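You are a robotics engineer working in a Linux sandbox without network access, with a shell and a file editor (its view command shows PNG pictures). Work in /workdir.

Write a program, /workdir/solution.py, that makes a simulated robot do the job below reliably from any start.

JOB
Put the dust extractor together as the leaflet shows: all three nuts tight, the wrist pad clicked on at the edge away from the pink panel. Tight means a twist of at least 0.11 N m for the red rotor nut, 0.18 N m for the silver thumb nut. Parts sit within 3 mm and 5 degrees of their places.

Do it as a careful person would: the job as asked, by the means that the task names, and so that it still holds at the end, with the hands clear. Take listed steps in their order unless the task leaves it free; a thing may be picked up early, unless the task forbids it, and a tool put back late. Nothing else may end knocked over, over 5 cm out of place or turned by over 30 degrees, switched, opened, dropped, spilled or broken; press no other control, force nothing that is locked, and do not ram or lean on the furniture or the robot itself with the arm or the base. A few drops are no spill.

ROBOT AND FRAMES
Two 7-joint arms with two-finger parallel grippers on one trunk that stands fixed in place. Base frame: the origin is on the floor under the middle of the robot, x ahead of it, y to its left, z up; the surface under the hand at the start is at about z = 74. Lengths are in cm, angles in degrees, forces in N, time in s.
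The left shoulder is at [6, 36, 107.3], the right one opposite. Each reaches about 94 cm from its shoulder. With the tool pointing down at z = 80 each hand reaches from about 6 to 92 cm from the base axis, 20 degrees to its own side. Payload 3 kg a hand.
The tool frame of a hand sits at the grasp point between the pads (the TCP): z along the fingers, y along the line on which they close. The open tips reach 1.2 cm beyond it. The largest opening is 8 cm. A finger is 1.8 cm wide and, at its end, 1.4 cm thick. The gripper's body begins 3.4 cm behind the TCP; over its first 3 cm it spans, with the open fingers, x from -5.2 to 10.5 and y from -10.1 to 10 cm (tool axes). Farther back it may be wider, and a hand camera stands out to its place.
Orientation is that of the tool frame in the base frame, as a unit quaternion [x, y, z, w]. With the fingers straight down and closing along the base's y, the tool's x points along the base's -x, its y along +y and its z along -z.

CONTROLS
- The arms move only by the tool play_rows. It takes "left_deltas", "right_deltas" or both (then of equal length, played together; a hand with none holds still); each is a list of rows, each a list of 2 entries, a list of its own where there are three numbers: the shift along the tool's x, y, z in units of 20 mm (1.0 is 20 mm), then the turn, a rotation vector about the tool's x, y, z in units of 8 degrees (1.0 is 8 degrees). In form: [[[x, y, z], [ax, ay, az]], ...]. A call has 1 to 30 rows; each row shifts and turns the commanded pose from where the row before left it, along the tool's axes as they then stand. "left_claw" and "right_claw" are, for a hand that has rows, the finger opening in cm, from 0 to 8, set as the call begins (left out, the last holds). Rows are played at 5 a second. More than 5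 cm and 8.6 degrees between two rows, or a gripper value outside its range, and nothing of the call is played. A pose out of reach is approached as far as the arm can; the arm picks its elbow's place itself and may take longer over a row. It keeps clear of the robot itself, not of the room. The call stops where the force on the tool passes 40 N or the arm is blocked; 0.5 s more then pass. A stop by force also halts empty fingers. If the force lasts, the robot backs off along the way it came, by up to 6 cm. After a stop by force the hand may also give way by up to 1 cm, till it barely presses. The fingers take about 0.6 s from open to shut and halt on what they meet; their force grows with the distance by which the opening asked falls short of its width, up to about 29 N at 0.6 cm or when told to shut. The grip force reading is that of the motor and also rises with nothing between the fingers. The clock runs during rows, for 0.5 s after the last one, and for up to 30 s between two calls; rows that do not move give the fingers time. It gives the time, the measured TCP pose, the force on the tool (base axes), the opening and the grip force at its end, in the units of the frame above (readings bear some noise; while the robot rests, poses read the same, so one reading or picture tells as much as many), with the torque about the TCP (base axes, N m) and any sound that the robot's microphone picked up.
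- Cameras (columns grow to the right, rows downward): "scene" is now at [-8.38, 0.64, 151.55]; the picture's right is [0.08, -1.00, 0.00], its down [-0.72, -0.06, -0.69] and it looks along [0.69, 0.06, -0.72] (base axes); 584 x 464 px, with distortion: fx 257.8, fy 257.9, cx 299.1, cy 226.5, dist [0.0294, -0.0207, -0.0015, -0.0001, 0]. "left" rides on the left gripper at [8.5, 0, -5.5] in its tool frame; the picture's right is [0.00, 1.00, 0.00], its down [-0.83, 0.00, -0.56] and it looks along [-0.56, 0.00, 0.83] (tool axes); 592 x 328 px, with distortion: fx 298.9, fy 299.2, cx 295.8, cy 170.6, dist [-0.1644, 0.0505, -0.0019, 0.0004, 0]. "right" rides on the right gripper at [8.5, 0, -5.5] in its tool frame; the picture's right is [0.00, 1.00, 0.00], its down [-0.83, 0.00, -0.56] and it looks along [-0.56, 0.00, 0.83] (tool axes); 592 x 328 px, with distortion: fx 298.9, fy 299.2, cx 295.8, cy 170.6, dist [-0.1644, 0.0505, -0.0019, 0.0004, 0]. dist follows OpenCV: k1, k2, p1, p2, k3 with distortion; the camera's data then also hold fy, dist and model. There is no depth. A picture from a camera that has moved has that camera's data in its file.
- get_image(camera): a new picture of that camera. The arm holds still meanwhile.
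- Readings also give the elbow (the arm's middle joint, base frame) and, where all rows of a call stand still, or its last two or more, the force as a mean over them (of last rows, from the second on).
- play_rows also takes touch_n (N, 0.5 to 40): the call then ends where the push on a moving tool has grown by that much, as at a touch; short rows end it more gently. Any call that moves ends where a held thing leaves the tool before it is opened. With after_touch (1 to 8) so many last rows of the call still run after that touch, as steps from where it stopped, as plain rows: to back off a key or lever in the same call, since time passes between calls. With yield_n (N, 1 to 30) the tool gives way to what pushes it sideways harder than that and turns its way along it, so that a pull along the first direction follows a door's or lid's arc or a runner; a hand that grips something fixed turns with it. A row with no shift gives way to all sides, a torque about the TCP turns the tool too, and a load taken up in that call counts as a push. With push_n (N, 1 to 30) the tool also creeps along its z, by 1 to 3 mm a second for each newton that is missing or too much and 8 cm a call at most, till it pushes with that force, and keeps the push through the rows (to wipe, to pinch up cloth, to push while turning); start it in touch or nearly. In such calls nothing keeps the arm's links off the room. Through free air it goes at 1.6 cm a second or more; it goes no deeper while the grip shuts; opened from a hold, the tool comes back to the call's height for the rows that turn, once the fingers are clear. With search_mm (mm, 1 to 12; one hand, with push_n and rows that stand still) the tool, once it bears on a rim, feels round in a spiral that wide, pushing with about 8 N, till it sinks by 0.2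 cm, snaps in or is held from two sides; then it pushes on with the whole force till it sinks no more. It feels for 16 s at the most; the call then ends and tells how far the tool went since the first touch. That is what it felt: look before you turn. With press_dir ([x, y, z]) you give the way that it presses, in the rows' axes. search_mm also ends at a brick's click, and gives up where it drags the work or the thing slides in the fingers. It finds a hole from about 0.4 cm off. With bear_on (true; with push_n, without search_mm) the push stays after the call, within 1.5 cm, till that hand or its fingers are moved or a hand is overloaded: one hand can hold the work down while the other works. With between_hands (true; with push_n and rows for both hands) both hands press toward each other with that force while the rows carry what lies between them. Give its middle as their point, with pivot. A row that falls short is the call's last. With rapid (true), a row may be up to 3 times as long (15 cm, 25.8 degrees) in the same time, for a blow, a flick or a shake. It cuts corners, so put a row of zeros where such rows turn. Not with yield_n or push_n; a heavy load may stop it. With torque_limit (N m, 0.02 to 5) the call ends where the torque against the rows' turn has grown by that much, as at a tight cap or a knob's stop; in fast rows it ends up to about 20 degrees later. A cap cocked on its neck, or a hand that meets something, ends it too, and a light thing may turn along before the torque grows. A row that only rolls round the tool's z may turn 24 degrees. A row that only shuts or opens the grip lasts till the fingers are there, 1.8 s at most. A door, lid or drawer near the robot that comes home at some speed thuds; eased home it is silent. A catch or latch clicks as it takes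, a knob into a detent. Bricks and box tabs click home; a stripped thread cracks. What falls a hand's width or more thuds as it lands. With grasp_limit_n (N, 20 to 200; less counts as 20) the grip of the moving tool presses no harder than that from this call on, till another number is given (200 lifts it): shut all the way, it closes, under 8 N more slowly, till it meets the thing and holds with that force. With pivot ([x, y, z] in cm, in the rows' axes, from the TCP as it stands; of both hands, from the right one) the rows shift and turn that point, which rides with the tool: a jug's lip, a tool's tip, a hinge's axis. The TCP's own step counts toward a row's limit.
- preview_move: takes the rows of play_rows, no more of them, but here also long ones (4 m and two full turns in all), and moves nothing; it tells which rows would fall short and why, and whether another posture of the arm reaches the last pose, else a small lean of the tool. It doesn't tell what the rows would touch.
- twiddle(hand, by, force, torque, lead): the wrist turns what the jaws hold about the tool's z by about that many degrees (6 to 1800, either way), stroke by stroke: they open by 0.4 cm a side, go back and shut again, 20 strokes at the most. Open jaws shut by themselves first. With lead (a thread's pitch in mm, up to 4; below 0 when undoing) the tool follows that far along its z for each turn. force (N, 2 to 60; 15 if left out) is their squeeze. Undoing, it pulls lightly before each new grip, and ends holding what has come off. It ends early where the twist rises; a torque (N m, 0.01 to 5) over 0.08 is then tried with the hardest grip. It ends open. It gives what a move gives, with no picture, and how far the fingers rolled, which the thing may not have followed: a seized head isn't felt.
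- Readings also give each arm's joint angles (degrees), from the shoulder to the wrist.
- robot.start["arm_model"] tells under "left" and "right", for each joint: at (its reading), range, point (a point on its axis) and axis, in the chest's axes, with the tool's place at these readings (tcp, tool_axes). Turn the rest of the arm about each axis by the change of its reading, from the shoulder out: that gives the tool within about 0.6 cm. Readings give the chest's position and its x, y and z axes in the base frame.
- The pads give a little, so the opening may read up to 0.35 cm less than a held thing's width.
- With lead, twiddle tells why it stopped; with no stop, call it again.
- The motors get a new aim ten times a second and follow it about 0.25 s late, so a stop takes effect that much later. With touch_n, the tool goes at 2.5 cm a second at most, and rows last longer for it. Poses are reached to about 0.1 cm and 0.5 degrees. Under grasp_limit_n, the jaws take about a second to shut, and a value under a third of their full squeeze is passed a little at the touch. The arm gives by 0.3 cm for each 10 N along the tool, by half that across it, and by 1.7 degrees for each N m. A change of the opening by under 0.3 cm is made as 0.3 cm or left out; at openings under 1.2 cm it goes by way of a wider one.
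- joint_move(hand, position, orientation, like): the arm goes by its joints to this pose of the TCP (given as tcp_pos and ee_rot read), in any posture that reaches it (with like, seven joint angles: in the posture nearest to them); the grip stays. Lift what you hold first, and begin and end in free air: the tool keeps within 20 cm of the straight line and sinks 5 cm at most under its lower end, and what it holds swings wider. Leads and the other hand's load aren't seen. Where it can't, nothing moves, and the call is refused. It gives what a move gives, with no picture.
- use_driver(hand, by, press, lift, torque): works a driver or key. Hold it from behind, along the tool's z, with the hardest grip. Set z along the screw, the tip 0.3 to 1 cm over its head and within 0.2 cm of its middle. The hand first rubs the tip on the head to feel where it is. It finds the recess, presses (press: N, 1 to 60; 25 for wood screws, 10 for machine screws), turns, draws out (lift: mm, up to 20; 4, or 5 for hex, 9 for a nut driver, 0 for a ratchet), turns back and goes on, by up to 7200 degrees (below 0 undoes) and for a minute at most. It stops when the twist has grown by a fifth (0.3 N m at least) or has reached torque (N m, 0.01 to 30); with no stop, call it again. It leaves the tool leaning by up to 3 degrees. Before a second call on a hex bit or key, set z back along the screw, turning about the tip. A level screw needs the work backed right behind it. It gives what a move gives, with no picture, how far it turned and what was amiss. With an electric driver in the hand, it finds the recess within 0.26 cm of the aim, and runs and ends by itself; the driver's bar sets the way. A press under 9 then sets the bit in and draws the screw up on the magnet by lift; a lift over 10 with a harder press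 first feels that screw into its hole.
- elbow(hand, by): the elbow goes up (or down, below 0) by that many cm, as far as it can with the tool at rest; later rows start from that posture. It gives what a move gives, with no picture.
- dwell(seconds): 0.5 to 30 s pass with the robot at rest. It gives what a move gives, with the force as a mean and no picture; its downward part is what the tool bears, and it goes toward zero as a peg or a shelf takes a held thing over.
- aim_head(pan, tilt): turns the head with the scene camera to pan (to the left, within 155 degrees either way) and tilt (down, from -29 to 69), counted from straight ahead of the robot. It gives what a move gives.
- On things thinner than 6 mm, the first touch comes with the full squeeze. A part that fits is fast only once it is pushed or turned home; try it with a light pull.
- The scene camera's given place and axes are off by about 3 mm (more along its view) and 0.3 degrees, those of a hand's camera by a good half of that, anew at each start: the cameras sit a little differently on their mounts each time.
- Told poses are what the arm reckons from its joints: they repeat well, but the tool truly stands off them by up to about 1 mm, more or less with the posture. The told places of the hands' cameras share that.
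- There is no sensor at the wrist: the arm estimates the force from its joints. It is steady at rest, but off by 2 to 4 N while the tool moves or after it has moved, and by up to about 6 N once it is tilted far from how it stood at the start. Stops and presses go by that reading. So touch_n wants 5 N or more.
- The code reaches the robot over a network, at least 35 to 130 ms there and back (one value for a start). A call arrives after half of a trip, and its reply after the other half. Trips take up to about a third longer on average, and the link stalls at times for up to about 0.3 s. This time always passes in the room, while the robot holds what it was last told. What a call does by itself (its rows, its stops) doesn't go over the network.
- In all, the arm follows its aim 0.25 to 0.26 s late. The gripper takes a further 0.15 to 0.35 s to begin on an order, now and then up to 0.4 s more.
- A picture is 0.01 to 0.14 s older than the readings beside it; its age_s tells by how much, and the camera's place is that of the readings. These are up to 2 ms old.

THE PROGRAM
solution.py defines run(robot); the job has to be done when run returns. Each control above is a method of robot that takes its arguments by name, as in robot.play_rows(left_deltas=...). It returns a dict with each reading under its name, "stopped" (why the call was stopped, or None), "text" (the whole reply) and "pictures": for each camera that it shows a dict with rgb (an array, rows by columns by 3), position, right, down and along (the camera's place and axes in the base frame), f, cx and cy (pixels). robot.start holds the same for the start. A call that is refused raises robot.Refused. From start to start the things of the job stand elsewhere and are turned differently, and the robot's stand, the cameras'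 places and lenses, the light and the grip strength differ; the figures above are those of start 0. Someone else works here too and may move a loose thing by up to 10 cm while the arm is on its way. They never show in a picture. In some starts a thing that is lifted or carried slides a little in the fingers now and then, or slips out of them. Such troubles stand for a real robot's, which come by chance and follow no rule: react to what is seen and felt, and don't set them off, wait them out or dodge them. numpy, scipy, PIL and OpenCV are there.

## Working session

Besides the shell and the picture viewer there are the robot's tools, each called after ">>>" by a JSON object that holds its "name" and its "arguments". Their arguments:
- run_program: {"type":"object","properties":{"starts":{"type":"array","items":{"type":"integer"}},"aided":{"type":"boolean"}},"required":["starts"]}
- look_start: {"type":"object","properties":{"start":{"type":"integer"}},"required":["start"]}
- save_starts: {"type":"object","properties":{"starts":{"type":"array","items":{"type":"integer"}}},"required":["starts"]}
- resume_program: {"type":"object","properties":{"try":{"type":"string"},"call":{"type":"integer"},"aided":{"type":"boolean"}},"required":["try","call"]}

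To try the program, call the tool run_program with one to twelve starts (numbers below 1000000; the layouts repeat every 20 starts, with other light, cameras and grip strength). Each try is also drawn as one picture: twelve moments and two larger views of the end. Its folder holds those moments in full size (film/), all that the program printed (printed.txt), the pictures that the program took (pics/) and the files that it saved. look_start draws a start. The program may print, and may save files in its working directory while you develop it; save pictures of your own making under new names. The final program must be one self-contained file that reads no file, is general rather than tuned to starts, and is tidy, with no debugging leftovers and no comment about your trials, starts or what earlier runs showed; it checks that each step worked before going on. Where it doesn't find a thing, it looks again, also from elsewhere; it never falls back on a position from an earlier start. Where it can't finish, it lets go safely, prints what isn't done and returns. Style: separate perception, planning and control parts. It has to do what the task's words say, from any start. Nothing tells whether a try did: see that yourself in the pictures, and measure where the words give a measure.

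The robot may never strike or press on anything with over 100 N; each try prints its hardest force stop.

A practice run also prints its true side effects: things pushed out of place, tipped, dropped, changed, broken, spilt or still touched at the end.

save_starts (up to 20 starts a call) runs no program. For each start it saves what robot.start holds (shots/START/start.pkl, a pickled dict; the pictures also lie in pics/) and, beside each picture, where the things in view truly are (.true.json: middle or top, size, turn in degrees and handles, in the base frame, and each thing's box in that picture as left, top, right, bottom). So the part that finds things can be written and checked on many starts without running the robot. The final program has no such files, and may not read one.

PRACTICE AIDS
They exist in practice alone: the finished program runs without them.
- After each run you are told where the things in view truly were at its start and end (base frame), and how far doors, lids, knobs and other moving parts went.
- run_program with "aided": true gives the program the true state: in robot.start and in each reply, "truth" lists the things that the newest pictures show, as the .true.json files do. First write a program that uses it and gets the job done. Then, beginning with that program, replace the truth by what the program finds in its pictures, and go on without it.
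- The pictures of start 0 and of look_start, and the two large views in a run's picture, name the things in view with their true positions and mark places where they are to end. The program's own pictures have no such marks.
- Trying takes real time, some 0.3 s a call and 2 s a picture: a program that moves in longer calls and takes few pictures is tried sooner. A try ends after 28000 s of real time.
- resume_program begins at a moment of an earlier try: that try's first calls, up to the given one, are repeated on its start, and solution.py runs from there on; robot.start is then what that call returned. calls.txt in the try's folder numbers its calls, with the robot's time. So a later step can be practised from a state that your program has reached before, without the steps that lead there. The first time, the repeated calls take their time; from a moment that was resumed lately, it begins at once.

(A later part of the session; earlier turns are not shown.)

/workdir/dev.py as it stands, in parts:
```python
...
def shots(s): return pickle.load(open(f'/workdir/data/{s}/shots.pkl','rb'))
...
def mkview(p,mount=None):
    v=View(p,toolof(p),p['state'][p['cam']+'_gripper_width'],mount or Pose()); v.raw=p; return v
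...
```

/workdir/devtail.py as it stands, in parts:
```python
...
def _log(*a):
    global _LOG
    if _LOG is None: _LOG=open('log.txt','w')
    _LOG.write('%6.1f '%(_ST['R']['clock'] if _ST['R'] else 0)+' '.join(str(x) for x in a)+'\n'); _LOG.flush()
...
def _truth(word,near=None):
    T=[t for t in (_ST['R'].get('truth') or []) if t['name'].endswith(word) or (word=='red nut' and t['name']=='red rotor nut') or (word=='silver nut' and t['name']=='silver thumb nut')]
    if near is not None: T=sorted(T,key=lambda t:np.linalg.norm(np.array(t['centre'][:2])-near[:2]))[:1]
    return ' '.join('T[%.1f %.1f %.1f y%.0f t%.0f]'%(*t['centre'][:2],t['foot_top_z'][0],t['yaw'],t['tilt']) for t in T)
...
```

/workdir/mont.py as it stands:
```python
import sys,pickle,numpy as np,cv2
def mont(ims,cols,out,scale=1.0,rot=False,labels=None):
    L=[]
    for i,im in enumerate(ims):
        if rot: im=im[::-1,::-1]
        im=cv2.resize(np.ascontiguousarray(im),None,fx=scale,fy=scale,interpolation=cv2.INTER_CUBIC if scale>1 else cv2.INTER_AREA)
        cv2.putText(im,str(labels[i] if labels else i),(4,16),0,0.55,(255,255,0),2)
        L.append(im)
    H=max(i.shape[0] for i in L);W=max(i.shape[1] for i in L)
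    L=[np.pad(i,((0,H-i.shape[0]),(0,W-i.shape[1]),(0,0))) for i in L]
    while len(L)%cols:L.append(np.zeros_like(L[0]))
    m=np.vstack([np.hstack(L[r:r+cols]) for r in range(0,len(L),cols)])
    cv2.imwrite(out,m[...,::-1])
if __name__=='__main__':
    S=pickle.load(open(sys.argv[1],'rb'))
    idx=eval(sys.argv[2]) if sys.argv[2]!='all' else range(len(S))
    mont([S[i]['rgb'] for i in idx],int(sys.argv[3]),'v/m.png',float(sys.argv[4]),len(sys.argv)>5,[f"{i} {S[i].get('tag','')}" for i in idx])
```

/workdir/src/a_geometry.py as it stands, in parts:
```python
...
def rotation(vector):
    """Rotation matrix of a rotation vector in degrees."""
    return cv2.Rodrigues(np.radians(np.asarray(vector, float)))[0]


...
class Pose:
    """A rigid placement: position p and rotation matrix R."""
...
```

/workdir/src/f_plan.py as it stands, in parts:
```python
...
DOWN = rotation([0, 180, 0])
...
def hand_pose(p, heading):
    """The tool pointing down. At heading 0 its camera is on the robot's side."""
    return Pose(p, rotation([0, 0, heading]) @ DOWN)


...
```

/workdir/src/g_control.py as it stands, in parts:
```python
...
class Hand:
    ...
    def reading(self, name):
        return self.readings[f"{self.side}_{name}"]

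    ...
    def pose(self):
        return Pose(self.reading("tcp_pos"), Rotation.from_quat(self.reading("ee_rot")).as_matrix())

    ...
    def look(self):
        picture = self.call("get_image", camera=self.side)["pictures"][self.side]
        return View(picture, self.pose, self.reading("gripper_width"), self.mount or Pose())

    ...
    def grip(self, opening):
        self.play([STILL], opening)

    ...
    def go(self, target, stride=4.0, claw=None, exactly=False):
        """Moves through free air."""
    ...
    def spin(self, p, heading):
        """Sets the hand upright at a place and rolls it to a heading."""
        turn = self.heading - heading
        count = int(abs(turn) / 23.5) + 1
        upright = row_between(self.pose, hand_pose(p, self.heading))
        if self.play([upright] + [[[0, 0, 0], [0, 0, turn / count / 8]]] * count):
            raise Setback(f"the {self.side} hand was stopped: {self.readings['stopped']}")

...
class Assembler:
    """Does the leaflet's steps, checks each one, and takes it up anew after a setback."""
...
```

>>> {"name": "run_program", "arguments": {"starts": [12,5], "aided": true}}

```text
start 12: the program ran to its end; ended at 612 s after 321 calls; force stops 0; side effects: none; picture: runs/017_start12/film.png
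truly, at the start (base frame, cm): extractor housing middle [65.6, -1.7, 78.6], turned 8.0 degrees; extractor rotor middle [47.9, 23.2, 75.7], turned 11.0 degrees; filter frame middle [68.6, 25.0, 76.2], turned -90.0 degrees; filter cartridge middle [50.8, -19.9, 76.0], turned 133.0 degrees; filter cartridge middle [51.5, -29.7, 76.0], turned -93.0 degrees; extractor grille middle [68.6, -26.4, 75.6], turned 102.0 degrees; red rotor nut middle [47.6, 32.5, 75.3], turned -90.0 degrees; silver thumb nut middle [53.1, 32.5, 75.4], turned -90.0 degrees; silver thumb nut middle [58.7, 33.8, 75.4], turned -93.0 degrees; wrist pad middle [51.0, -37.9, 75.9], turned -3.0 degrees; rotor board middle [60.6, 25.0, 74.4], turned -90.0 degrees; filter board middle [60.5, -29.6, 74.4], turned -93.0 degrees; dust extractor leaflet middle [92.8, 9.2, 87.3], turned -89.0 degrees
truly, at the end (base frame, cm): extractor housing middle [62.7, -1.9, 78.6], turned 5.0 degrees; extractor rotor middle [62.7, -1.9, 76.3], turned -8.0 degrees; filter frame middle [68.6, 25.0, 76.2], turned -90.0 degrees; filter cartridge middle [50.8, -19.9, 76.0], turned 133.0 degrees; filter cartridge middle [51.5, -29.7, 76.0], turned -93.0 degrees; extractor grille middle [68.6, -26.4, 75.6], turned 102.0 degrees; red rotor nut middle [62.7, -1.9, 77.9], turned -124.0 degrees; silver thumb nut middle [53.1, 32.5, 75.4], turned -90.0 degrees; silver thumb nut middle [58.7, 33.8, 75.4], turned -93.0 degrees; wrist pad middle [51.0, -37.9, 75.9], turned -3.0 degrees; filter board middle [60.5, -29.6, 74.4], turned -93.0 degrees; rotor board middle [60.6, 25.0, 74.4], turned -90.0 degrees; black powder jar middle [69.6, -54.0, 76.1], turned -90.0 degrees; door lever middle [18.9, 62.2, 102.1], turned to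 -0.0 degrees (shut 0.0, open 40.0); purple powder jar middle [69.6, -60.5, 76.1], turned -90.0 degrees; yellow powder jar middle [76.1, -54.0, 76.1], turned -90.0 degrees
truly, parts that move: door lever turns from 0 (shut) to 40 (open) degrees: -0 at the start, -0 to -0 on the way, -0 at the end
red nut: it is not seen on its seat
red nut: it is not in sight
red nut: it is not in sight
red nut: it is not in sight
red nut: it is not in sight
red nut: it is not in sight
red nut: it is not in sight
Not done: red nut, frame, cartridge, cartridge, grille, silver nut, silver nut, wrist pad

start 5: the program ran to its end; ended at 585 s after 317 calls; force stops 0; side effects: none; picture: runs/017_start5/film.png
truly, at the start (base frame, cm): extractor housing middle [74.4, 2.6, 78.6], turned -93.0 degrees; extractor rotor middle [56.8, 21.1, 75.7], turned -150.0 degrees; filter frame middle [73.4, 29.6, 76.2], turned -90.0 degrees; filter cartridge middle [56.0, -15.4, 76.0], turned -100.0 degrees; filter cartridge middle [56.6, -25.6, 76.0], turned -90.0 degrees; extractor grille middle [73.6, -25.0, 75.6], turned -90.0 degrees; red rotor nut middle [49.3, 37.5, 75.3], turned -143.0 degrees; silver thumb nut middle [58.0, 37.3, 75.4], turned -90.0 degrees; silver thumb nut middle [62.3, 40.3, 75.4], turned -126.0 degrees; wrist pad middle [56.6, -33.8, 75.9], turned 0.0 degrees; rotor board middle [65.4, 29.7, 74.4], turned -90.0 degrees; filter board middle [65.6, -25.0, 74.4], turned -90.0 degrees; door lever middle [23.8, 67.2, 102.1], turned to -0.0 degrees (shut 0.0, open 40.0)
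truly, at the end (base frame, cm): extractor housing middle [66.2, 4.8, 78.6], turned -97.0 degrees; extractor rotor middle [66.2, 4.8, 76.3], turned -176.0 degrees; filter frame middle [73.4, 29.6, 76.2], turned -90.0 degrees; filter cartridge middle [56.0, -15.4, 76.0], turned -100.0 degrees; filter cartridge middle [56.6, -25.6, 76.0], turned -90.0 degrees; extractor grille middle [73.6, -25.0, 75.6], turned -90.0 degrees; red rotor nut middle [66.2, 4.8, 77.9], turned 162.0 degrees; silver thumb nut middle [58.0, 37.3, 75.4], turned -90.0 degrees; silver thumb nut middle [62.3, 40.3, 75.4], turned -126.0 degrees; wrist pad middle [56.6, -33.8, 75.9], turned 0.0 degrees; rotor board middle [65.4, 29.7, 74.4], turned -90.0 degrees; filter board middle [65.6, -25.0, 74.4], turned -90.0 degrees; black powder jar middle [74.6, -49.0, 76.1], turned -90.0 degrees; door lever middle [23.8, 67.2, 102.1], turned to -0.0 degrees (shut 0.0, open 40.0); purple powder jar middle [74.6, -55.5, 76.1], turned -90.0 degrees; yellow powder jar middle [81.1, -49.0, 76.1], turned -90.0 degrees
truly, parts that move: door lever turns from 0 (shut) to 40 (open) degrees: -0 at the start, -0 to -0 on the way, -0 at the end
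red nut: it is not seen on its seat
red nut: it is not in sight
red nut: it is not in sight
red nut: it is not in sight
red nut: it is not in sight
red nut: it is not in sight
red nut: it is not in sight
Not done: red nut, frame, cartridge, cartridge, grille, silver nut, silver nut, wrist pad
```

```bash
cd /workdir; awk '/survey call/{n++} n<2' runs/017_start5/log.txt | sed 's/ F \[[^]]*\]//' | cut -c1-190 | awk 'NR<=125 || NR>=190'
```

```text
   0.0 > complete rotor call 0
   0.0 > survey call 0
   2.4       c1 r 9  p [47.96, -35.99, 100.02] h0.1 Mz 0.0 w 8.0 0.0 j7 2.6 ey -37.52 
   3.7       c2 l 4 {'claw': 8.0} p [47.48, 22.01, 104.55] h-0.1 Mz -0.45 w 8.0 0.1 j7 13.3 ey 34.01 
   3.7    shot 0 survey
   5.6       c4 l 5 {'claw': 8.0} p [57.46, 29.99, 104.4] h-0.1 Mz -0.2 w 8.0 0.0 j7 5.6 ey 34.9 
   5.6    shot 1 survey
   7.2       c6 l 5 {'claw': 8.0} p [67.45, 20.01, 105.1] h0.0 Mz -0.3 w 8.0 0.0 j7 14.2 ey 31.89 
   7.2    shot 2 survey
   9.5       c8 l 8  p [47.96, 36.04, 100.01] h0.1 Mz -0.23 w 8.0 0.0 j7 0.2 ey 36.1 
  11.1       c9 r 5 {'claw': 8.0} p [47.5, -21.93, 104.55] h-0.2 Mz -0.32 w 8.0 0.1 j7 13.9 ey -34.2 
  11.1    shot 3 survey
  12.8       c11 r 5 {'claw': 8.0} p [57.53, -30.03, 104.45] h-0.1 Mz -0.24 w 8.0 0.0 j7 4.4 ey -34.12 
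  12.8    shot 4 survey
  14.4       c13 r 5 {'claw': 8.0} p [67.33, -19.95, 105.16] h0.2 Mz -0.19 w 8.0 0.1 j7 12.0 ey -30.5 
  14.4    shot 5 survey
  14.4    find housing 0.80(74.33 2.46 73.99 y87.5 t0.2) 1.2s
  14.4    find housing 0.83(74.18 2.68 74.05 y87.3 t0.0) 1.2s
  19.9       c15 r 11  p [73.01, 1.98, 96.04] h-60.4 Mz -0.08 w 8.0 0.0 j7 86.9 ey -20.4 
  19.9    shot 6 calibrate
  22.6       c17 r 10  p [73.01, 1.94, 96.05] h9.5 Mz -0.13 w 8.0 0.0 j7 20.8 ey -21.79 
  22.6    shot 7 calibrate
  25.3       c19 r 10  p [72.96, 2.05, 95.86] h84.7 Mz -0.07 w 8.0 0.0 j7 -50.5 ey -23.4 
  25.3    shot 8 calibrate
  27.9       c21 r 10  p [72.95, 1.98, 96.14] h159.6 Mz -0.27 w 8.0 0.1 j7 -121.7 ey -24.99 
  27.9    shot 9 calibrate
  32.9       c23 r 21  p [47.91, -35.93, 99.76] h-0.3 Mz -0.08 w 8.0 0.2 j7 -1.5 ey -35.1 
  36.0       c24 l 12  p [74.19, 2.7, 96.0] h64.1 Mz -0.26 w 8.0 0.1 j7 92.3 ey 24.5 
  36.0    shot 10 calibrate
  38.6       c26 l 10  p [74.2, 2.74, 96.04] h-6.4 Mz -0.19 w 8.0 0.0 j7 25.3 ey 26.1 
  38.6    shot 11 calibrate
  41.3       c28 l 10  p [74.15, 2.61, 96.04] h-80.8 Mz -0.22 w 8.0 0.1 j7 -45.3 ey 27.8 
  41.3    shot 12 calibrate
  44.2       c30 l 11  p [74.2, 2.78, 96.07] h-156.1 Mz -0.25 w 8.0 0.0 j7 -116.8 ey 29.61 
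  44.2    shot 13 calibrate
  48.9       c32 l 20  p [65.19, 3.03, 92.99] h-2.6 Mz -0.03 w 8.0 0.1 j7 33.6 ey 27.79 
  48.9    shot 14 find_pink_panel
  48.9    track_level housing (74.38 2.62 73.98 y-92.5 t0.0) 0.87 n280 moved 0.20 T[74.4 2.6 74.0 y-93 t0] 
  48.9    find frame 0.86(73.40 29.70 74.78 y89.7 t0.1) 0.41(55.68 -19.83 74.10 y90.6 t0.9) 1.2s
  48.9    find frame 0.43(55.54 -22.77 73.89 y90.0 t0.6) 0.42(73.97 -24.91 72.75 y90.0 t6.8) 1.3s
  48.9    find grille 0.75(73.58 -24.76 75.01 y89.8 t0.5) 1.2s
  48.9    find grille 0.85(73.58 -24.97 74.87 y89.9 t0.2) 0.48(57.76 -29.85 74.78 y-0.2 t1.6) 1.3s
  48.9    find cartridge 0.85(56.14 -15.40 74.74 y80.4 t0.5) 
  48.9    find cartridge 0.92(56.61 -25.59 74.83 y90.0 t0.7) 0.88(56.00 -15.37 74.85 y79.7 t0.7) 1.0s
  48.9    find wrist pad  2.7s
  48.9    find wrist pad 0.86(56.63 -34.08 74.79 y-0.1 t11.0) 2.7s
  48.9    find rotor 0.76(56.86 21.10 74.71 y5.0 t0.3) 
  48.9    find rotor 0.70(56.79 20.96 74.95 y4.6 t0.8) 
  48.9    find silver nut 0.81(58.03 37.51 74.88 y0.8 t10.9) 0.75(62.37 40.75 74.97 y1.1 t19.9) 0.71(92.42 16.60 74.58 y0.7 t55.1) 1.6s
  48.9    find silver nut 0.73(70.00 16.57 74.99 y0.0 t43.0) 0.48(92.32 19.04 74.21 y1.3 t48.0) 1.6s
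  48.9    find red nut 0.81(49.26 37.54 74.74 y-0.0 t0.3) 
  48.9    find red nut  
  48.9   housing (74.38 2.62 73.98 y-92.5 t0.0) T[74.4 2.6 74.0 y-93 t0]
  48.9   loose frame (73.40 29.70 74.78 y89.7 t0.1)
  48.9   loose grille (73.58 -24.97 74.87 y89.9 t0.2)
  48.9   loose cartridge (56.61 -25.59 74.83 y90.0 t0.7)
  48.9   loose cartridge (56.00 -15.37 74.85 y79.7 t0.7)
  48.9   loose wrist pad (56.63 -34.08 74.79 y-0.1 t11.0)
  48.9   loose rotor (56.86 21.10 74.71 y5.0 t0.3)
  48.9   loose silver nut (58.03 37.51 74.88 y0.8 t10.9)
  48.9   loose silver nut (62.37 40.75 74.97 y1.1 t19.9)
  48.9   loose red nut (49.26 37.54 74.74 y-0.0 t0.3)
  48.9   board [11.5 16.5  0.8] (65.25 29.25 74.00 y90.0 t0.0)
  48.9   board [12.2 16.5  0.8] (65.75 -24.50 74.00 y90.0 t0.0)
  48.9 > make_room rotor call 33
  48.9    slide_plan [-8.  2.  0.] 
  68.6       c34 l 4 {'claw': 6.0} p [74.38, 2.68, 91.95] h-26.1 Mz -0.02 w 6.01 0.0 j7 6.7 ey 26.4 
  68.6    shot 15 look_at_extractor
  68.6    track_level housing (74.43 2.60 74.00 y-92.5 t0.0) 0.81 n243 moved 0.06 T[74.4 2.6 74.0 y-93 t0] 
  70.3       c36 l 5 {'claw': 2.5} p [74.37, 2.56, 90.01] h-52.4 Mz -0.17 w 2.51 0.1 j7 -17.7 ey 26.89 
  72.1       c37 l 6  p [74.47, 2.63, 80.75] h-52.8 Mz -0.23 w 2.51 0.0 j7 -17.8 ey 26.09 
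  73.1       c38 l 2  p [74.46, 2.53, 80.71] h-52.3 Mz -0.29 w 2.51 0.0 j7 -16.9 ey 26.11 
  74.1       c39 l 2  p [74.33, 2.61, 80.61] h-52.3 Mz -0.08 w 2.51 0.0 j7 -17.2 ey 26.08 
  76.2       c40 l 8 {'touch_n': 6.0} p [74.45, 2.66, 78.26] h-52.8 Mz -0.17 w 2.51 0.0 j7 -17.7 ey 25.9 
  77.4       c41 l 1 {'claw': 0} p [74.41, 2.62, 78.27] h-52.6 Mz -0.08 w 0.56 41.2 j7 -17.6 ey 25.9 
  81.5       c42 l 15 {'touch_n': 18} p [66.65, 4.66, 78.28] h-52.7 Mz -0.02 w 0.56 41.1 j7 -11.2 ey 28.9 
  83.2       c43 l 1 {'claw': 2.5} p [66.65, 4.67, 78.28] h-52.7 Mz -0.02 w 2.45 0.1 j7 -11.2 ey 28.9 
  85.2       c44 l 7  p [66.46, 4.68, 90.05] h-52.6 Mz -0.31 w 2.45 0.1 j7 -13.9 ey 30.11 
  86.7       c45 l 5 {'claw': 6.0} p [66.62, 4.62, 91.95] h-27.4 Mz -0.23 w 5.95 0.0 j7 8.8 ey 29.2 
  86.7    shot 16 look_at_extractor
  86.7    track_level housing (66.68 4.62 74.01 y-94.4 t0.0) 0.81 n243 moved 0.05 T[66.6 4.6 74.0 y-95 t0] 
  89.1       c47 l 7 {'claw': 5.0} p [54.32, 22.63, 90.18] h-29.8 Mz -0.32 w 4.96 0.1 j7 -9.9 ey 34.38 
  89.1    shot 17 approach rotor
  89.1    find rotor 0.77(56.85 21.11 74.77 y5.0 t0.1) 
  90.5       c49 l 2  p [56.86, 21.08, 90.09] h-30.4 Mz -0.26 w 4.96 0.1 j7 -8.6 ey 34.41 
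  91.9       c50 l 4  p [56.79, 21.05, 82.61] h-30.0 Mz -0.23 w 4.96 0.2 j7 -3.4 ey 34.52 
  91.9    shot 18 approach rotor
  91.9   approach (56.86 21.10 74.78 y5.0 t0.2) T[56.8 21.1 74.8 y-150 t0] heading -30
  93.1       c52 l 2 {'claw': 5.0} p [56.89, 21.19, 82.6] h-29.9 Mz -0.13 w 4.96 0.1 j7 -3.6 ey 34.52 
  94.3       c53 l 3  p [56.84, 21.1, 79.66] h-29.8 Mz 0.02 w 4.96 0.1 j7 -0.2 ey 34.61 
  95.3       c54 l 2  p [56.85, 21.08, 79.67] h-29.9 Mz -0.16 w 4.96 0.0 j7 -0.7 ey 34.59 
  97.5       c55 l 8 {'touch_n': 6.0} p [56.89, 21.09, 77.15] h-29.9 Mz 0.02 w 4.96 0.1 j7 0.7 ey 34.41 
  99.2       c56 l 1 {'claw': 0} p [56.87, 21.08, 77.14] h-30.2 Mz -0.09 w 3.29 41.1 j7 0.3 ey 34.41 
 100.8       c57 l 5  p [56.85, 21.13, 78.6] h-30.2 Mz -0.45 w 3.29 40.9 j7 -0.5 ey 34.51 
 102.3       c58 l 5  p [56.82, 21.04, 86.8] h-30.2 Mz -0.15 w 3.29 40.7 j7 -5.8 ey 34.79 
 104.7       c59 l 9  p [66.7, 4.65, 86.66] h-54.3 Mz -0.23 w 3.29 41.1 j7 -14.9 ey 29.49 
 104.7    shot 19 aim rotor
 104.7    track_held rotor (66.75 4.71 84.36 y-18.9 t0.6) 0.67 d[ 0.03  0.06 -0.05] T[66.7 4.7 84.3 y-173 t1] 
 104.7    track_level housing (66.71 4.66 74.02 y-94.4 t0.0) 0.77 n104 moved 0.06 T[66.6 4.6 74.0 y-95 t0] 
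 106.2       c61 l 4  p [66.66, 4.59, 81.67] h-54.5 Mz -0.31 w 3.29 41.0 j7 -14.4 ey 28.89 
 107.2       c62 l 2  p [66.76, 4.6, 81.67] h-54.5 Mz -0.18 w 3.29 41.1 j7 -14.5 ey 28.8 
 108.2       c63 l 2  p [66.65, 4.57, 81.64] h-54.5 Mz -0.16 w 3.29 40.9 j7 -14.2 ey 28.7 
 112.4       c64 l 19 {'touch_n': 6.0} p [66.7, 4.58, 77.73] h-54.5 Mz -0.19 w 3.29 40.8 j7 -13.8 ey 28.31 ['stopped in row 18 (left hand): the force on the tool changed by as much as was as
 112.4   inserted at (66.73 4.65 75.43 y-19.1 t0.1)
 113.4       c65 l 1 {'claw': 5.0} p [66.62, 4.57, 77.72] h-54.5 Mz -0.11 w 4.99 0.0 j7 -13.8 ey 28.32 
 115.7       c66 l 8  p [66.67, 4.66, 89.99] h-54.5 Mz -0.34 w 4.99 0.0 j7 -16.6 ey 29.61 
 117.2       c67 l 5 {'claw': 6.0} p [66.68, 4.56, 90.95] h-27.1 Mz -0.22 w 6.01 0.1 j7 8.4 ey 28.61 
 117.2    shot 20 is_seated rotor
 117.2   seated True T[66.7 4.6 75.4 y-174 t0] T[66.6 4.6 74.0 y-95 t0]
 117.2 > complete red nut call 68
 117.2 > make_room red nut call 68
 117.2    slide_plan None 
 120.9       c69 l 11 {'claw': 4.0} p [46.29, 37.63, 89.04] h0.0 Mz -0.27 w 4.0 0.2 j7 -3.8 ey 35.8 
 120.9    shot 21 approach red nut
 120.9    find red nut 0.71(49.30 37.59 74.76 y-0.0 t1.6) 
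 122.1       c71 l 2  p [49.32, 37.63, 89.06] h0.1 Mz -0.21 w 4.0 0.0 j7 -1.5 ey 36.3 
 123.5       c72 l 4  p [49.36, 37.46, 81.7] h-0.1 Mz -0.12 w 4.0 0.0 j7 1.3 ey 37.59 
 123.5    shot 22 approach red nut
 123.5   approach (49.26 37.58 74.86 y0.0 t1.1) T[49.3 37.5 74.8 y-143 t0] heading 0
 124.8       c74 l 2 {'claw': 4.0} p [49.25, 37.6, 81.76] h0.0 Mz -0.12 w 4.0 0.1 j7 1.1 ey 37.61 
 125.9       c75 l 3  p [49.2, 37.6, 78.59] h-0.1 Mz -0.28 w 4.0 0.1 j7 2.7 ey 38.0 
 126.9       c76 l 2  p [49.33, 37.61, 78.71] h0.0 Mz -0.38 w 4.0 0.0 j7 3.6 ey 37.8 
 127.8       c77 l 2  p [49.22, 37.52, 78.7] h0.0 Mz -0.27 w 4.0 0.1 j7 2.8 ey 38.0 
 130.0       c78 l 8 {'touch_n': 6.0} p [49.38, 37.55, 76.21] h-0.1 Mz -0.05 w 4.0 0.1 j7 5.0 ey 38.38 
 131.4       c79 l 1 {'claw': 0} p [49.38, 37.56, 76.21] h-0.1 Mz -0.05 w 2.39 40.4 j7 5.0 ey 38.38 
 244.1       c141 l 1 {'claw': 3.28} p [66.05, 4.7, 78.99] h-150.1 Mz -0.18 w 3.32 0.0 j7 -103.3 ey 31.3 
 245.9       c142 l 6  p [66.39, 4.56, 78.94] h-38.2 Mz -0.2 w 3.32 0.2 j7 -4.2 ey 25.69 
 246.8       c143 l 1 {'claw': 2.23} p [66.39, 4.59, 78.81] h-38.9 Mz -0.18 w 2.45 19.8 j7 -4.8 ey 25.78 
 248.6       c144 l 6  p [65.97, 4.64, 78.79] h-149.4 Mz -0.13 w 2.45 19.9 j7 -103.0 ey 31.1 
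 250.2       c145 l 1 {'claw': 3.28} p [65.97, 4.64, 78.79] h-149.3 Mz -0.1 w 3.25 0.1 j7 -102.9 ey 31.1 
 252.0       c146 l 6  p [66.45, 4.7, 79.1] h-38.7 Mz -0.29 w 3.25 0.1 j7 -5.1 ey 25.69 
 253.8       c147 l 1 {'claw': 2.23} p [66.39, 4.59, 79.02] h-39.6 Mz -0.26 w 2.39 19.1 j7 -5.6 ey 25.69 
 255.5       c148 l 6  p [65.99, 4.66, 79.0] h-149.4 Mz -0.18 w 2.39 18.6 j7 -103.1 ey 31.12 
 257.4       c149 l 1 {'claw': 3.28} p [65.99, 4.66, 79.0] h-149.4 Mz -0.16 w 3.29 0.0 j7 -103.1 ey 31.12 
 259.2       c150 l 6  p [66.48, 4.76, 78.82] h-39.0 Mz -0.38 w 3.29 0.0 j7 -5.0 ey 25.57 
 260.9       c151 l 1 {'claw': 2.23} p [66.45, 4.68, 78.82] h-39.4 Mz -0.23 w 2.42 18.9 j7 -5.4 ey 25.57 
 262.6       c152 l 6  p [65.98, 4.75, 78.79] h-149.1 Mz -0.14 w 2.42 19.4 j7 -103.0 ey 31.09 
 264.2       c153 l 1 {'claw': 3.28} p [65.98, 4.76, 78.79] h-149.1 Mz -0.14 w 3.32 0.0 j7 -103.0 ey 30.98 
 266.1       c154 l 6  p [66.48, 4.58, 78.86] h-39.2 Mz -0.35 w 3.32 0.1 j7 -5.5 ey 25.5 
 267.3       c155 l 1 {'claw': 2.23} p [66.49, 4.61, 78.85] h-39.8 Mz -0.31 w 2.42 19.3 j7 -6.0 ey 25.6 
 269.1       c156 l 6  p [65.96, 4.66, 78.77] h-149.1 Mz -0.13 w 2.42 19.1 j7 -102.9 ey 30.89 
 271.0       c157 l 1 {'claw': 3.28} p [65.96, 4.66, 78.78] h-149.1 Mz -0.2 w 3.32 0.0 j7 -102.9 ey 30.89 
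 272.7       c158 l 6  p [66.42, 4.71, 78.84] h-39.2 Mz -0.24 w 3.32 0.1 j7 -5.7 ey 25.5 
 274.1       c159 l 1 {'claw': 2.23} p [66.45, 4.73, 78.83] h-39.5 Mz -0.34 w 2.39 20.1 j7 -6.2 ey 25.6 
 275.9       c160 l 6  p [66.08, 4.76, 78.82] h-149.7 Mz -0.2 w 2.39 19.7 j7 -103.3 ey 30.88 
 277.8       c161 l 1 {'claw': 3.28} p [66.07, 4.76, 78.82] h-149.7 Mz -0.03 w 3.29 0.2 j7 -103.4 ey 30.91 
 279.5       c162 l 6  p [66.4, 4.67, 78.73] h-38.5 Mz -0.36 w 3.29 0.1 j7 -5.5 ey 25.51 
 280.9       c163 l 1 {'claw': 2.23} p [66.41, 4.68, 78.74] h-38.8 Mz -0.25 w 2.42 18.8 j7 -5.6 ey 25.51 
 282.7       c164 l 6  p [65.96, 4.62, 78.72] h-149.9 Mz -0.1 w 2.42 19.4 j7 -103.6 ey 30.8 
 284.3       c165 l 1 {'claw': 3.28} p [65.96, 4.61, 78.73] h-150.0 Mz -0.23 w 3.32 0.0 j7 -103.7 ey 30.8 
 286.0       c166 l 6  p [66.42, 4.65, 78.8] h-38.4 Mz -0.4 w 3.32 0.1 j7 -5.3 ey 25.42 
 287.4       c167 l 1 {'claw': 2.23} p [66.39, 4.57, 78.76] h-38.8 Mz -0.33 w 2.42 19.9 j7 -5.5 ey 25.42 
 289.3       c168 l 6  p [66.15, 4.77, 78.74] h-149.7 Mz -0.24 w 2.39 18.3 j7 -103.8 ey 30.9 
 291.4       c169 l 1 {'claw': 3.28} p [66.15, 4.77, 78.74] h-149.7 Mz -0.31 w 3.29 0.1 j7 -103.9 ey 30.9 
 293.1       c170 l 6  p [66.33, 4.68, 78.72] h-38.8 Mz -0.5 w 3.29 0.0 j7 -5.6 ey 25.3 
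 294.1       c171 l 1 {'claw': 0} p [66.31, 4.67, 78.69] h-39.3 Mz -0.01 w 2.39 40.6 j7 -5.8 ey 25.29 
 295.3       c172 l 3  p [66.3, 4.65, 78.69] h-44.7 Mz 0.22 w 2.39 40.8 j7 -10.4 ey 25.6 
 296.4       c173 l 3  p [66.28, 4.61, 78.7] h-50.8 Mz -0.19 w 2.39 40.8 j7 -15.8 ey 25.89 
 297.6       c174 l 3  p [66.27, 4.58, 78.7] h-57.1 Mz -0.29 w 2.36 41.6 j7 -21.4 ey 26.2 
 298.8       c175 l 3  p [66.24, 4.59, 78.7] h-62.5 Mz -0.02 w 2.36 41.2 j7 -26.3 ey 26.5 
 300.0       c176 l 3  p [66.24, 4.55, 78.71] h-68.7 Mz 0.09 w 2.36 40.9 j7 -31.4 ey 26.72 
 301.1       c177 l 3  p [66.26, 4.57, 78.71] h-74.6 Mz 0.12 w 2.39 41.4 j7 -37.1 ey 27.1 
 302.3       c178 l 1 {'claw': 3.28} p [66.25, 4.58, 78.71] h-75.2 Mz -0.29 w 3.29 0.0 j7 -37.2 ey 27.12 
 302.3   twist 0.510
 303.3       c179 l 1 {'claw': 4.0} p [66.25, 4.58, 78.71] h-75.2 Mz -0.29 w 4.0 0.1 j7 -37.2 ey 27.12 
 305.3       c180 l 7  p [66.34, 4.64, 89.97] h-75.2 Mz -0.27 w 4.0 0.0 j7 -39.4 ey 28.51 
 307.2       c181 l 7 {'claw': 6.0} p [66.71, 4.58, 90.97] h-27.2 Mz -0.26 w 6.01 0.0 j7 4.4 ey 26.91 
 307.2    shot 24 is_seated red nut
 307.2   seated False T[66.2 4.8 77.3 y162 t0] T[66.2 4.8 74.0 y-97 t0]
 307.2 ## red nut: it is not seen on its seat
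 307.2 > let_go call 182
 308.6       c183 l 1 {'claw': 7.51} p [66.72, 4.59, 90.96] h-27.3 Mz -0.26 w 7.5 0.2 j7 4.4 ey 26.91 
 309.5       c184 l 2  p [66.69, 4.71, 92.03] h-27.3 Mz -0.42 w 7.5 0.0 j7 4.2 ey 27.0 
```

```bash
cd /workdir; sed -n 126,148p runs/017_start5/log.txt | cut -c1-200; grep -l -i "twiddle" runs/*/solution.py; for f in runs/0{05,06,07,08,09,10,11,12,13,14,15}*/{log,printed}.txt; do [ -f $f ] && grep -H -i "rolled" $f | cut -c1-420 | tail -3; done
```

```text
 132.9       c80 l 5  p [49.35, 37.58, 77.68] h0.0 F [-0.7, 1.2, -1.2] Mz -0.35 w 2.39 40.7 j7 4.3 ey 38.3 
 134.5       c81 l 5  p [49.3, 37.55, 85.76] h0.0 F [-0.9, -0.8, 0.7] Mz -0.21 w 2.39 41.3 j7 -0.7 ey 36.98 
 138.3       c82 l 16  p [66.65, 4.73, 85.74] h-54.5 F [-0.5, 0.9, 0.6] Mz -0.16 w 2.36 40.6 j7 -16.3 ey 28.79 
 138.3    shot 23 aim red nut
 138.3    track_held red nut (66.58 4.89 84.44 y-54.5 t1.3) 0.68 d[ 0.17  0.03 -0.04] T[66.6 4.8 84.3 y163 t0] 
 138.3    track_level housing (66.70 4.63 74.03 y-94.4 t0.1) 0.83 n161 moved 0.03 T[66.6 4.6 74.0 y-95 t0] 
 140.0       c84 l 4  p [66.86, 4.44, 80.47] h-54.5 F [-0.8, 0.5, 0.2] Mz -0.25 w 2.36 41.3 j7 -15.3 ey 27.8 
 140.9       c85 l 2  p [66.81, 4.45, 80.43] h-54.5 F [-0.4, -0.6, 0.1] Mz -0.06 w 2.36 41.0 j7 -15.3 ey 27.81 
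 142.7       c86 l 8 {'touch_n': 6.0} p [66.79, 4.48, 79.67] h-54.0 F [-2.3, 0.0, 0.5] Mz -0.22 w 2.36 40.9 j7 -14.8 ey 27.69 ['stopped in row 6 (left hand): the force on the tool changed by as much a
 160.1       c87 l 3 {'push_n': 8, 'search_mm': 4} p [66.3, 4.49, 79.26] h-56.2 F [1.2, -3.9, 4.9] Mz -0.34 w 2.36 41.2 j7 -16.7 ey 27.71 ['the left tool went since the first touch: [-0.47, 0.0, -0.06
 161.2       c88 l 3 {'touch_n': 6.0} p [66.3, 4.49, 79.26] h-56.3 F [-0.2, 0.3, -1.3] Mz -0.32 w 2.36 41.1 j7 -16.7 ey 27.71 ['stopped in row 3 (left hand): the force on the tool changed by as much a
 161.2   inserted at (66.22 4.67 77.96 y-56.3 t0.4)
 162.2       c89 l 1 {'claw': 3.28} p [66.3, 4.49, 79.25] h-56.3 F [-0.8, 0.3, -1.3] Mz -0.29 w 3.35 0.0 j7 -16.7 ey 27.71 
 163.2       c90 l 2  p [66.29, 4.73, 79.37] h-39.2 F [-2.1, 0.5, 1.0] Mz -0.1 w 3.35 0.1 j7 -1.8 ey 27.21 
 164.5       c91 l 1 {'claw': 2.23} p [66.21, 4.68, 79.36] h-39.4 F [-2.1, 0.7, 0.9] Mz -0.22 w 2.42 19.4 j7 -2.0 ey 27.21 
 166.3       c92 l 6  p [66.21, 4.68, 79.34] h-149.6 F [-1.4, 1.8, 1.3] Mz -0.13 w 2.42 19.1 j7 -101.0 ey 32.2 
 167.5       c93 l 1 {'claw': 3.28} p [66.22, 4.66, 79.22] h-149.5 F [-1.5, 0.9, -0.7] Mz -0.21 w 3.32 0.0 j7 -100.9 ey 32.12 
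 169.2       c94 l 6  p [66.27, 4.65, 79.4] h-39.0 F [-0.8, 0.7, 0.4] Mz -0.28 w 3.32 0.1 j7 -2.1 ey 27.3 
 170.6       c95 l 1 {'claw': 2.23} p [66.22, 4.71, 79.37] h-39.3 F [-1.5, 1.6, 1.1] Mz -0.31 w 2.42 19.3 j7 -2.2 ey 27.31 
 172.4       c96 l 6  p [66.27, 4.7, 79.34] h-149.5 F [-2.6, 2.3, 4.0] Mz -0.17 w 2.42 19.5 j7 -101.0 ey 32.19 
 173.6       c97 l 1 {'claw': 3.28} p [66.27, 4.69, 79.21] h-149.5 F [-0.8, -0.4, 1.1] Mz -0.14 w 3.32 0.1 j7 -101.0 ey 32.19 
 175.3       c98 l 6  p [66.19, 4.59, 79.31] h-38.8 F [-1.7, 0.8, 0.3] Mz -0.26 w 3.32 0.1 j7 -2.4 ey 26.89 
 176.5       c99 l 1 {'claw': 2.23} p [66.16, 4.7, 79.29] h-39.4 F [-3.2, 3.8, 0.8] Mz -0.46 w 2.39 19.0 j7 -2.1 ey 27.29 
runs/006_start12/solution.py
runs/007_start12/solution.py
runs/011_start12/solution.py
runs/006_start12/log.txt:tw t 71.9 p [65.46, -1.69, 79.23] yaw -29.8 F [0.3, -0.3, 0.4] M [-0.02, 0.16, 0.06] w 3.81 0.0 ['fingers rolled: 90.0', 'strokes: 2']
runs/006_start12/log.txt:tw t 83.1 p [65.52, -1.75, 79.22] yaw -30.3 F [0.6, 0.6, 0.5] M [-0.17, 0.2, 0.05] w 3.81 0.0 ['fingers rolled: 90.0', 'strokes: 2']
runs/006_start12/log.txt:tw t 94.0 p [65.51, -1.75, 79.2] yaw -30.0 F [1.1, 0.1, 0.2] M [-0.1, 0.19, 0.02] w 3.81 0.0 ['fingers rolled: 90.0', 'strokes: 2']
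runs/007_start12/log.txt:tw 23.1 t 243.1 p [65.39, -1.67, 78.94] yaw -47.4 F [1.0, 0.5, -0.7] M [-0.14, 0.29, -0.02] w 3.78 0.1 ['fingers rolled: 110.0', 'strokes: 2']
runs/007_start12/log.txt:tw 20.7 t 252.8 p [65.37, -1.68, 78.88] yaw -47.0 F [0.6, -0.6, 0.4] M [0.03, 0.07, -0.04] w 3.81 0.1 ['fingers rolled: 110.0', 'strokes: 2']
runs/007_start12/log.txt:tw 30.4 t 268.9 p [65.34, -1.67, 78.91] yaw 47.9 F [-0.2, -0.4, -0.2] M [-0.04, 0.01, 0.01] w 3.78 0.1 ['fingers rolled: 31.0', 'strokes: 2', 'stopped: the twist at the wrist rose to the torque asked for']
runs/011_start12/log.txt:tw t 444.5 p [57.72, -2.69, 83.43] yaw 99.4 F [-0.3, -1.3, -0.5] M [0.08, 0.17, 0.02] w 3.95 0.0 ['fingers rolled: 1160.0', 'strokes: 7']
runs/011_start12/log.txt:tw t 508.9 p [57.72, -2.63, 83.31] yaw 98.9 F [0.2, -0.4, 0.0] M [-0.12, 0.05, -0.08] w 3.99 0.1 ['fingers rolled: 900.0', 'strokes: 6']
```

```bash
cd /workdir; for r in 013 014 015; do echo == $r; sed -n '/^def run/,$p' runs/${r}_start12/solution.py | head -24; done; grep -v TRUE runs/015_start12/log.txt | cut -c1-150 | sed 's/ p \[[^]]*\]//; s/ F \[[^]]*\]//' | tail -32
```

```text
== 013
== 014
def run(robot):
    r=R(robot); t0=time.time()
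    print('start',time.strftime('%X'),r.last['left_tcp_pos'],r.last['right_tcp_pos'])
    things={}
    def note():
        for t in r.last['truth']:
            things[(t['name'],tuple(t['centre']))]=t
    note()
    for x,el in ((42,80),(61,74)):
        both(r,*campose((x,20,113),el),*campose((x,-24,113),el))
        r.shot('left','survey'); note(); r.shot('right','survey'); note()
    r.shot('scene','survey')
    g=lambda n:[t for k,t in things.items() if k[0]==n]
    H=g('extractor housing')[0]['centre']
    def views(h,name,zg,big=False,yawof=None):
        for t in g(name):
            c=t['centre']; z=t['foot_top_z'][0]+zg
            yaw=0 if yawof is None else clampyaw(t['yaw']+yawof)
            q=down(yaw if big else 0)
            r.move(h,np.array([c[0],c[1],z+13])+q.apply([3,0,0]),q,claw=8); r.shot(h,name+' A')
            yaw=yaw if yawof is not None else [40,-60,80,-20][len(r.shots)%4]
            if c[0]>72: yaw=float(np.clip(yaw,-90,90))
            r.move(h,[c[0],c[1],z+13],down(yaw))
            r.move(h,[c[0],c[1],z+5.5],down(yaw),claw=4.5); r.shot(h,name+' B')
== 015sed: can't read runs/013_start12/solution.py: No such file or directory
sed: can't read runs/015_start12/solution.py: No such file or directory
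grep: runs/015_start12/log.txt: No such file or directory
```

```bash
cd /workdir; for s in 5 12; do grep -E "c[0-9]+ l 6  p" runs/017_start$s/log.txt | sed -E 's/.* c([0-9]+) l 6  p \[([^]]*)\] h([-0-9.]+) F \[([^]]*)\].*j7 ([-0-9.]+) ey ([-0-9.]+).*/\1 \2 h\3 F \4 j7 \5 e \6/' | awk '$1>80 && $1<175' | awk 'NR%6==1||NR%6==2'; echo; done; grep -B9 "twist " runs/017_start12/log.txt | cut -c1-150;  grep -i "twist\|  search\|push_n" runs/017_start12/log.txt | cut -c1-320
```

```text
92 66.21, 4.68, 79.34 h-149.6 F -1.4, 1.8, 1.3 j7 -101.0 e 32.2
94 66.27, 4.65, 79.4 h-39.0 F -0.8, 0.7, 0.4 j7 -2.1 e 27.3
104 66.25, 4.71, 79.19 h-149.6 F 0.5, -1.6, -0.5 j7 -101.0 e 32.29
106 66.26, 4.68, 79.19 h-39.2 F -1.5, 0.5, -0.1 j7 -2.6 e 27.01
116 66.07, 4.68, 79.04 h-149.7 F -5.0, 1.0, 0.9 j7 -101.3 e 31.89
118 66.12, 4.67, 79.14 h-39.0 F -1.2, 0.4, -1.0 j7 -2.1 e 26.9
128 66.03, 4.66, 78.97 h-149.6 F -8.4, 1.2, 3.4 j7 -102.1 e 31.61
130 66.4, 4.72, 79.09 h-39.2 F -1.1, -0.2, -0.5 j7 -4.1 e 26.29
140 66.05, 4.7, 78.99 h-150.0 F -6.2, 6.2, 3.8 j7 -103.3 e 31.3
142 66.39, 4.56, 78.94 h-38.2 F -0.9, -0.8, 0.8 j7 -4.2 e 25.69
152 65.98, 4.75, 78.79 h-149.1 F -7.7, 1.5, 2.3 j7 -103.0 e 31.09
154 66.48, 4.58, 78.86 h-39.2 F -0.3, 0.2, -0.2 j7 -5.5 e 25.5
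164 65.96, 4.62, 78.72 h-149.9 F -4.8, 2.8, 0.0 j7 -103.6 e 30.8
166 66.42, 4.65, 78.8 h-38.4 F 0.2, 0.5, 0.2 j7 -5.3 e 25.42

94 62.8, -1.87, 79.35 h61.8 F 0.1, -0.1, 0.1 j7 103.5 e 23.4
96 62.78, -1.92, 79.34 h-48.6 F 3.6, -1.7, 1.6 j7 4.9 e 28.4
106 62.75, -1.9, 79.31 h61.7 F 1.1, -0.5, -0.3 j7 103.8 e 23.49
108 62.73, -1.93, 79.24 h-48.4 F 1.5, -3.1, 1.7 j7 5.1 e 28.4
118 62.77, -1.92, 79.15 h62.1 F 1.1, 0.4, -0.3 j7 104.2 e 23.51
120 62.7, -1.93, 79.07 h-48.7 F -3.3, -1.0, 0.4 j7 4.7 e 28.3
130 62.81, -1.82, 78.92 h62.0 F 0.0, -0.6, -1.3 j7 103.4 e 23.31
132 62.64, -2.04, 78.92 h-48.9 F -0.6, -2.0, -0.2 j7 4.3 e 28.1
142 62.81, -1.72, 78.99 h62.7 F 0.0, -0.8, -0.3 j7 103.3 e 23.11
144 62.74, -2.15, 78.93 h-48.6 F 1.6, -4.7, -0.8 j7 4.6 e 28.0
154 62.97, -1.78, 78.97 h62.3 F 0.8, -0.7, -1.3 j7 102.5 e 23.0
156 62.78, -2.2, 78.84 h-49.0 F 0.5, -4.1, -0.5 j7 3.8 e 27.81
166 62.95, -1.74, 78.85 h62.5 F 0.4, -2.0, -0.6 j7 102.5 e 22.81
168 62.78, -2.15, 78.74 h-48.4 F 1.3, -3.1, 0.0 j7 4.3 e 27.61

 298.4       c174 l 6  p [62.75, -1.95, 78.68] h62.1 F [0.7, -1.1, -0.7] Mz -0.09 w 3.25 0.0 j7 102.0 ey 22.5 
 299.7       c175 l 1 {'claw': 0} p [62.7, -1.93, 78.65] h61.6 F [-1.9, 0.6, -0.3] Mz -0.07 w 2.34 35.3 j7 101.6 ey 22.6 
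 300.9       c176 l 3  p [62.7, -1.93, 78.65] h56.1 F [0.1, -0.3, 0.5] Mz -0.06 w 2.34 36.0 j7 96.6 ey 22.81 
 302.1       c177 l 3  p [62.71, -1.93, 78.64] h49.8 F [1.5, -1.3, -0.1] Mz -0.05 w 2.34 36.4 j7 90.9 ey 23.22 
 303.4       c178 l 3  p [62.71, -1.93, 78.64] h44.2 F [0.1, -0.3, 1.3] Mz 0.04 w 2.34 36.4 j7 85.9 ey 23.4 
 304.6       c179 l 3  p [62.73, -1.93, 78.64] h38.1 F [2.9, -1.7, -1.2] Mz 0.21 w 2.34 36.7 j7 80.5 ey 23.61 
 305.9       c180 l 3  p [62.71, -1.95, 78.65] h32.3 F [1.2, -1.2, -0.2] Mz 0.23 w 2.38 35.9 j7 76.3 ey 24.2 
 307.1       c181 l 3  p [62.75, -1.93, 78.65] h26.1 F [0.7, -0.6, -0.4] Mz 0.13 w 2.42 36.3 j7 70.8 ey 24.39 
 308.4       c182 l 1 {'claw': 3.28} p [62.75, -1.93, 78.65] h25.7 F [0.5, 0.0, -0.3] Mz -0.09 w 3.29 0.0 j7 70.3 ey 24.51 
 308.4   twist 0.320
 158.5       c91 l 3 {'push_n': 8, 'search_mm': 4} p [62.79, -1.91, 79.38] h-33.0 F [0.3, -0.2, 0.1] Mz 0.07 w 2.42 36.3 j7 18.6 ey 27.8 ['the left tool went since the first touch: [0.0, 0.0, 0.0]', 'stopped in row 3 (left hand): it sank and bears again, or is held from two sides']
 308.4   twist 0.320
```

```bash
cd /workdir; cat > x1.py <<'E'
def run(robot):
    A=Assembler(robot); L,R=A.hands['left'],A.hands['right']; _ST['R']=L.readings
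    p=L.pose.p.copy()
    R.go(Pose([p[0]-1,p[1]-24,88],rotation([0,0,90])@rotation([0,-38,0])@DOWN),claw=8)
    L.grip(4.0)
    for z in (79.4,78.7):
        L.spin([*p[:2],79.6],62)
        for h in range(62,-50,-14):
            L.go(hand_pose([*p[:2],z],h),1.0)
            _log('H',z,h,L.reading('wrist_force'),L.reading('moment'),_truth('housing'))
            if z<79 and h in (62,34,6,-22): R.look()
    L.go(hand_pose([*p[:2],80],0)); L.go(hand_pose([*p[:2],88],0));R.look(); L.go(hand_pose([*p[:2],88],90));R.look()
    _pk.dump(_SHOTS,open('shots.pkl','wb'))
E
./mk x1.py; grep -n "^ *17[0-9]" runs/017_start12/calls.txt | head -5 | cut -c1-150
cat >> dev.py <<'E'
def rshots(d):
    import io; from PIL import Image
    if not d.startswith('/'): d=sorted(glob.glob('/workdir/runs/'+d+'*'))[-1]
    S=pickle.load(open(d+'/shots.pkl','rb'))
    for p in S:
        if isinstance(p['rgb'],bytes): p['rgb']=np.array(Image.open(io.BytesIO(p['rgb'])))
    return S
def rview(p): return mkview(p,Pose(*p['mount']) if p.get('mount') else None)
E
```

```text
170:170 291.9 s play_rows
171:171 293.3 s play_rows
172:172 295.3 s play_rows
173:173 296.6 s play_rows
174:174 298.4 s play_rows
```

>>> {"name": "resume_program", "arguments": {"try": "runs/017_start12", "call": 102, "aided": true}}

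```text
start 12: the program ran to its end; ended at 212 s after 29 calls; force stops 0; side effects: none; picture: runs/018_start12/film.png
truly, at the start (base frame, cm): extractor housing middle [65.6, -1.7, 78.6], turned 8.0 degrees; extractor rotor middle [47.9, 23.2, 75.7], turned 11.0 degrees; filter frame middle [68.6, 25.0, 76.2], turned -90.0 degrees; filter cartridge middle [50.8, -19.9, 76.0], turned 133.0 degrees; filter cartridge middle [51.5, -29.7, 76.0], turned -93.0 degrees; extractor grille middle [68.6, -26.4, 75.6], turned 102.0 degrees; red rotor nut middle [47.6, 32.5, 75.3], turned -90.0 degrees; silver thumb nut middle [53.1, 32.5, 75.4], turned -90.0 degrees; silver thumb nut middle [58.7, 33.8, 75.4], turned -93.0 degrees; wrist pad middle [51.0, -37.9, 75.9], turned -3.0 degrees; rotor board middle [60.6, 25.0, 74.4], turned -90.0 degrees; filter board middle [60.5, -29.6, 74.4], turned -93.0 degrees; dust extractor leaflet middle [92.8, 9.2, 87.3], turned -89.0 degrees
truly, at the end (base frame, cm): extractor housing middle [62.7, -1.9, 78.6], turned 7.0 degrees; extractor rotor middle [62.7, -1.9, 76.3], turned -7.0 degrees; filter frame middle [68.6, 25.0, 76.2], turned -90.0 degrees; filter cartridge middle [50.8, -19.9, 76.0], turned 133.0 degrees; filter cartridge middle [51.5, -29.7, 76.0], turned -93.0 degrees; extractor grille middle [68.6, -26.4, 75.6], turned 102.0 degrees; red rotor nut middle [62.7, -1.9, 78.4], turned 17.0 degrees; silver thumb nut middle [53.1, 32.5, 75.4], turned -90.0 degrees; silver thumb nut middle [58.7, 33.8, 75.4], turned -93.0 degrees; wrist pad middle [51.0, -37.9, 75.9], turned -3.0 degrees; filter board middle [60.5, -29.6, 74.4], turned -93.0 degrees; rotor board middle [60.6, 25.0,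 74.4], turned -90.0 degrees; black powder jar middle [69.6, -54.0, 76.1], turned -90.0 degrees; dust extractor leaflet middle [92.8, 9.2, 87.3], turned -89.0 degrees; yellow powder jar middle [76.1, -54.0, 76.1], turned -90.0 degrees; purple towel middle [95.1, -33.6, 76.1], its own corners [[102.0, -31.6, 74.3], [97.4, -23.3, 74.3], [86.8, -23.9, 76.6], [85.4, -48.6, 75.3]], 32% lying open
truly, parts that move: door lever turns from 0 (shut) to 40 (open) degrees: -0 at the start, -0 to -0 on the way, -0 at the end
```

```bash
cd /workdir; grep " H \|Error\|Setback" runs/018_start12/log.txt | cut -c1-120; python3 -c "
from dev import *
S=rshots('018'); mont([p['rgb'] for p in S],2,'v/m.png',1.1,True)"
```

```text
 184.9 H 79.4 62 [1.1, 0.5, 0.8] [-0.08, 0.22, -0.04] T[62.7 -1.9 74.0 y7 t0]
 186.2 H 79.4 48 [0.3, 0.3, -0.4] [-0.13, 0.11, -0.01] T[62.7 -1.9 74.0 y7 t0]
 187.4 H 79.4 34 [0.9, -0.4, 0.7] [-0.04, 0.2, -0.1] T[62.7 -1.9 74.0 y7 t0]
 188.7 H 79.4 20 [0.7, 1.0, -0.1] [-0.16, 0.25, -0.05] T[62.7 -1.9 74.0 y7 t0]
 189.9 H 79.4 6 [0.5, 0.2, -0.5] [-0.16, 0.11, -0.1] T[62.7 -1.9 74.0 y7 t0]
 191.2 H 79.4 -8 [0.0, -0.3, 0.3] [-0.18, 0.21, -0.13] T[62.7 -1.9 74.0 y7 t0]
 192.4 H 79.4 -22 [0.5, -1.1, 0.1] [0.05, 0.14, -0.02] T[62.7 -1.9 74.0 y7 t0]
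 193.7 H 79.4 -36 [-0.1, 0.7, 0.3] [-0.14, 0.1, -0.1] T[62.7 -1.9 74.0 y7 t0]
 196.6 H 78.7 62 [0.1, -1.0, -0.1] [0.02, 0.07, 0.2] T[62.7 -1.9 74.0 y7 t0]
 198.0 H 78.7 48 [1.4, -0.2, -0.9] [-0.08, 0.17, 0.02] T[62.7 -1.9 74.0 y7 t0]
 199.2 H 78.7 34 [0.6, -0.7, -0.5] [-0.05, 0.15, -0.02] T[62.7 -1.9 74.0 y7 t0]
 200.6 H 78.7 20 [1.0, 0.1, -0.1] [-0.08, 0.16, -0.02] T[62.7 -1.9 74.0 y7 t0]
 201.9 H 78.7 6 [-0.2, 0.2, 0.5] [-0.17, 0.14, -0.16] T[62.7 -1.9 74.0 y7 t0]
 203.3 H 78.7 -8 [1.3, 0.1, 0.3] [-0.08, 0.35, -0.02] T[62.7 -1.9 74.0 y7 t0]
 204.6 H 78.7 -22 [0.3, -0.4, 0.0] [-0.05, 0.05, 0.05] T[62.7 -1.9 74.0 y7 t0]
 206.0 H 78.7 -36 [0.6, 0.2, -0.2] [-0.15, 0.21, 0.01] T[62.7 -1.9 74.0 y7 t0]
```

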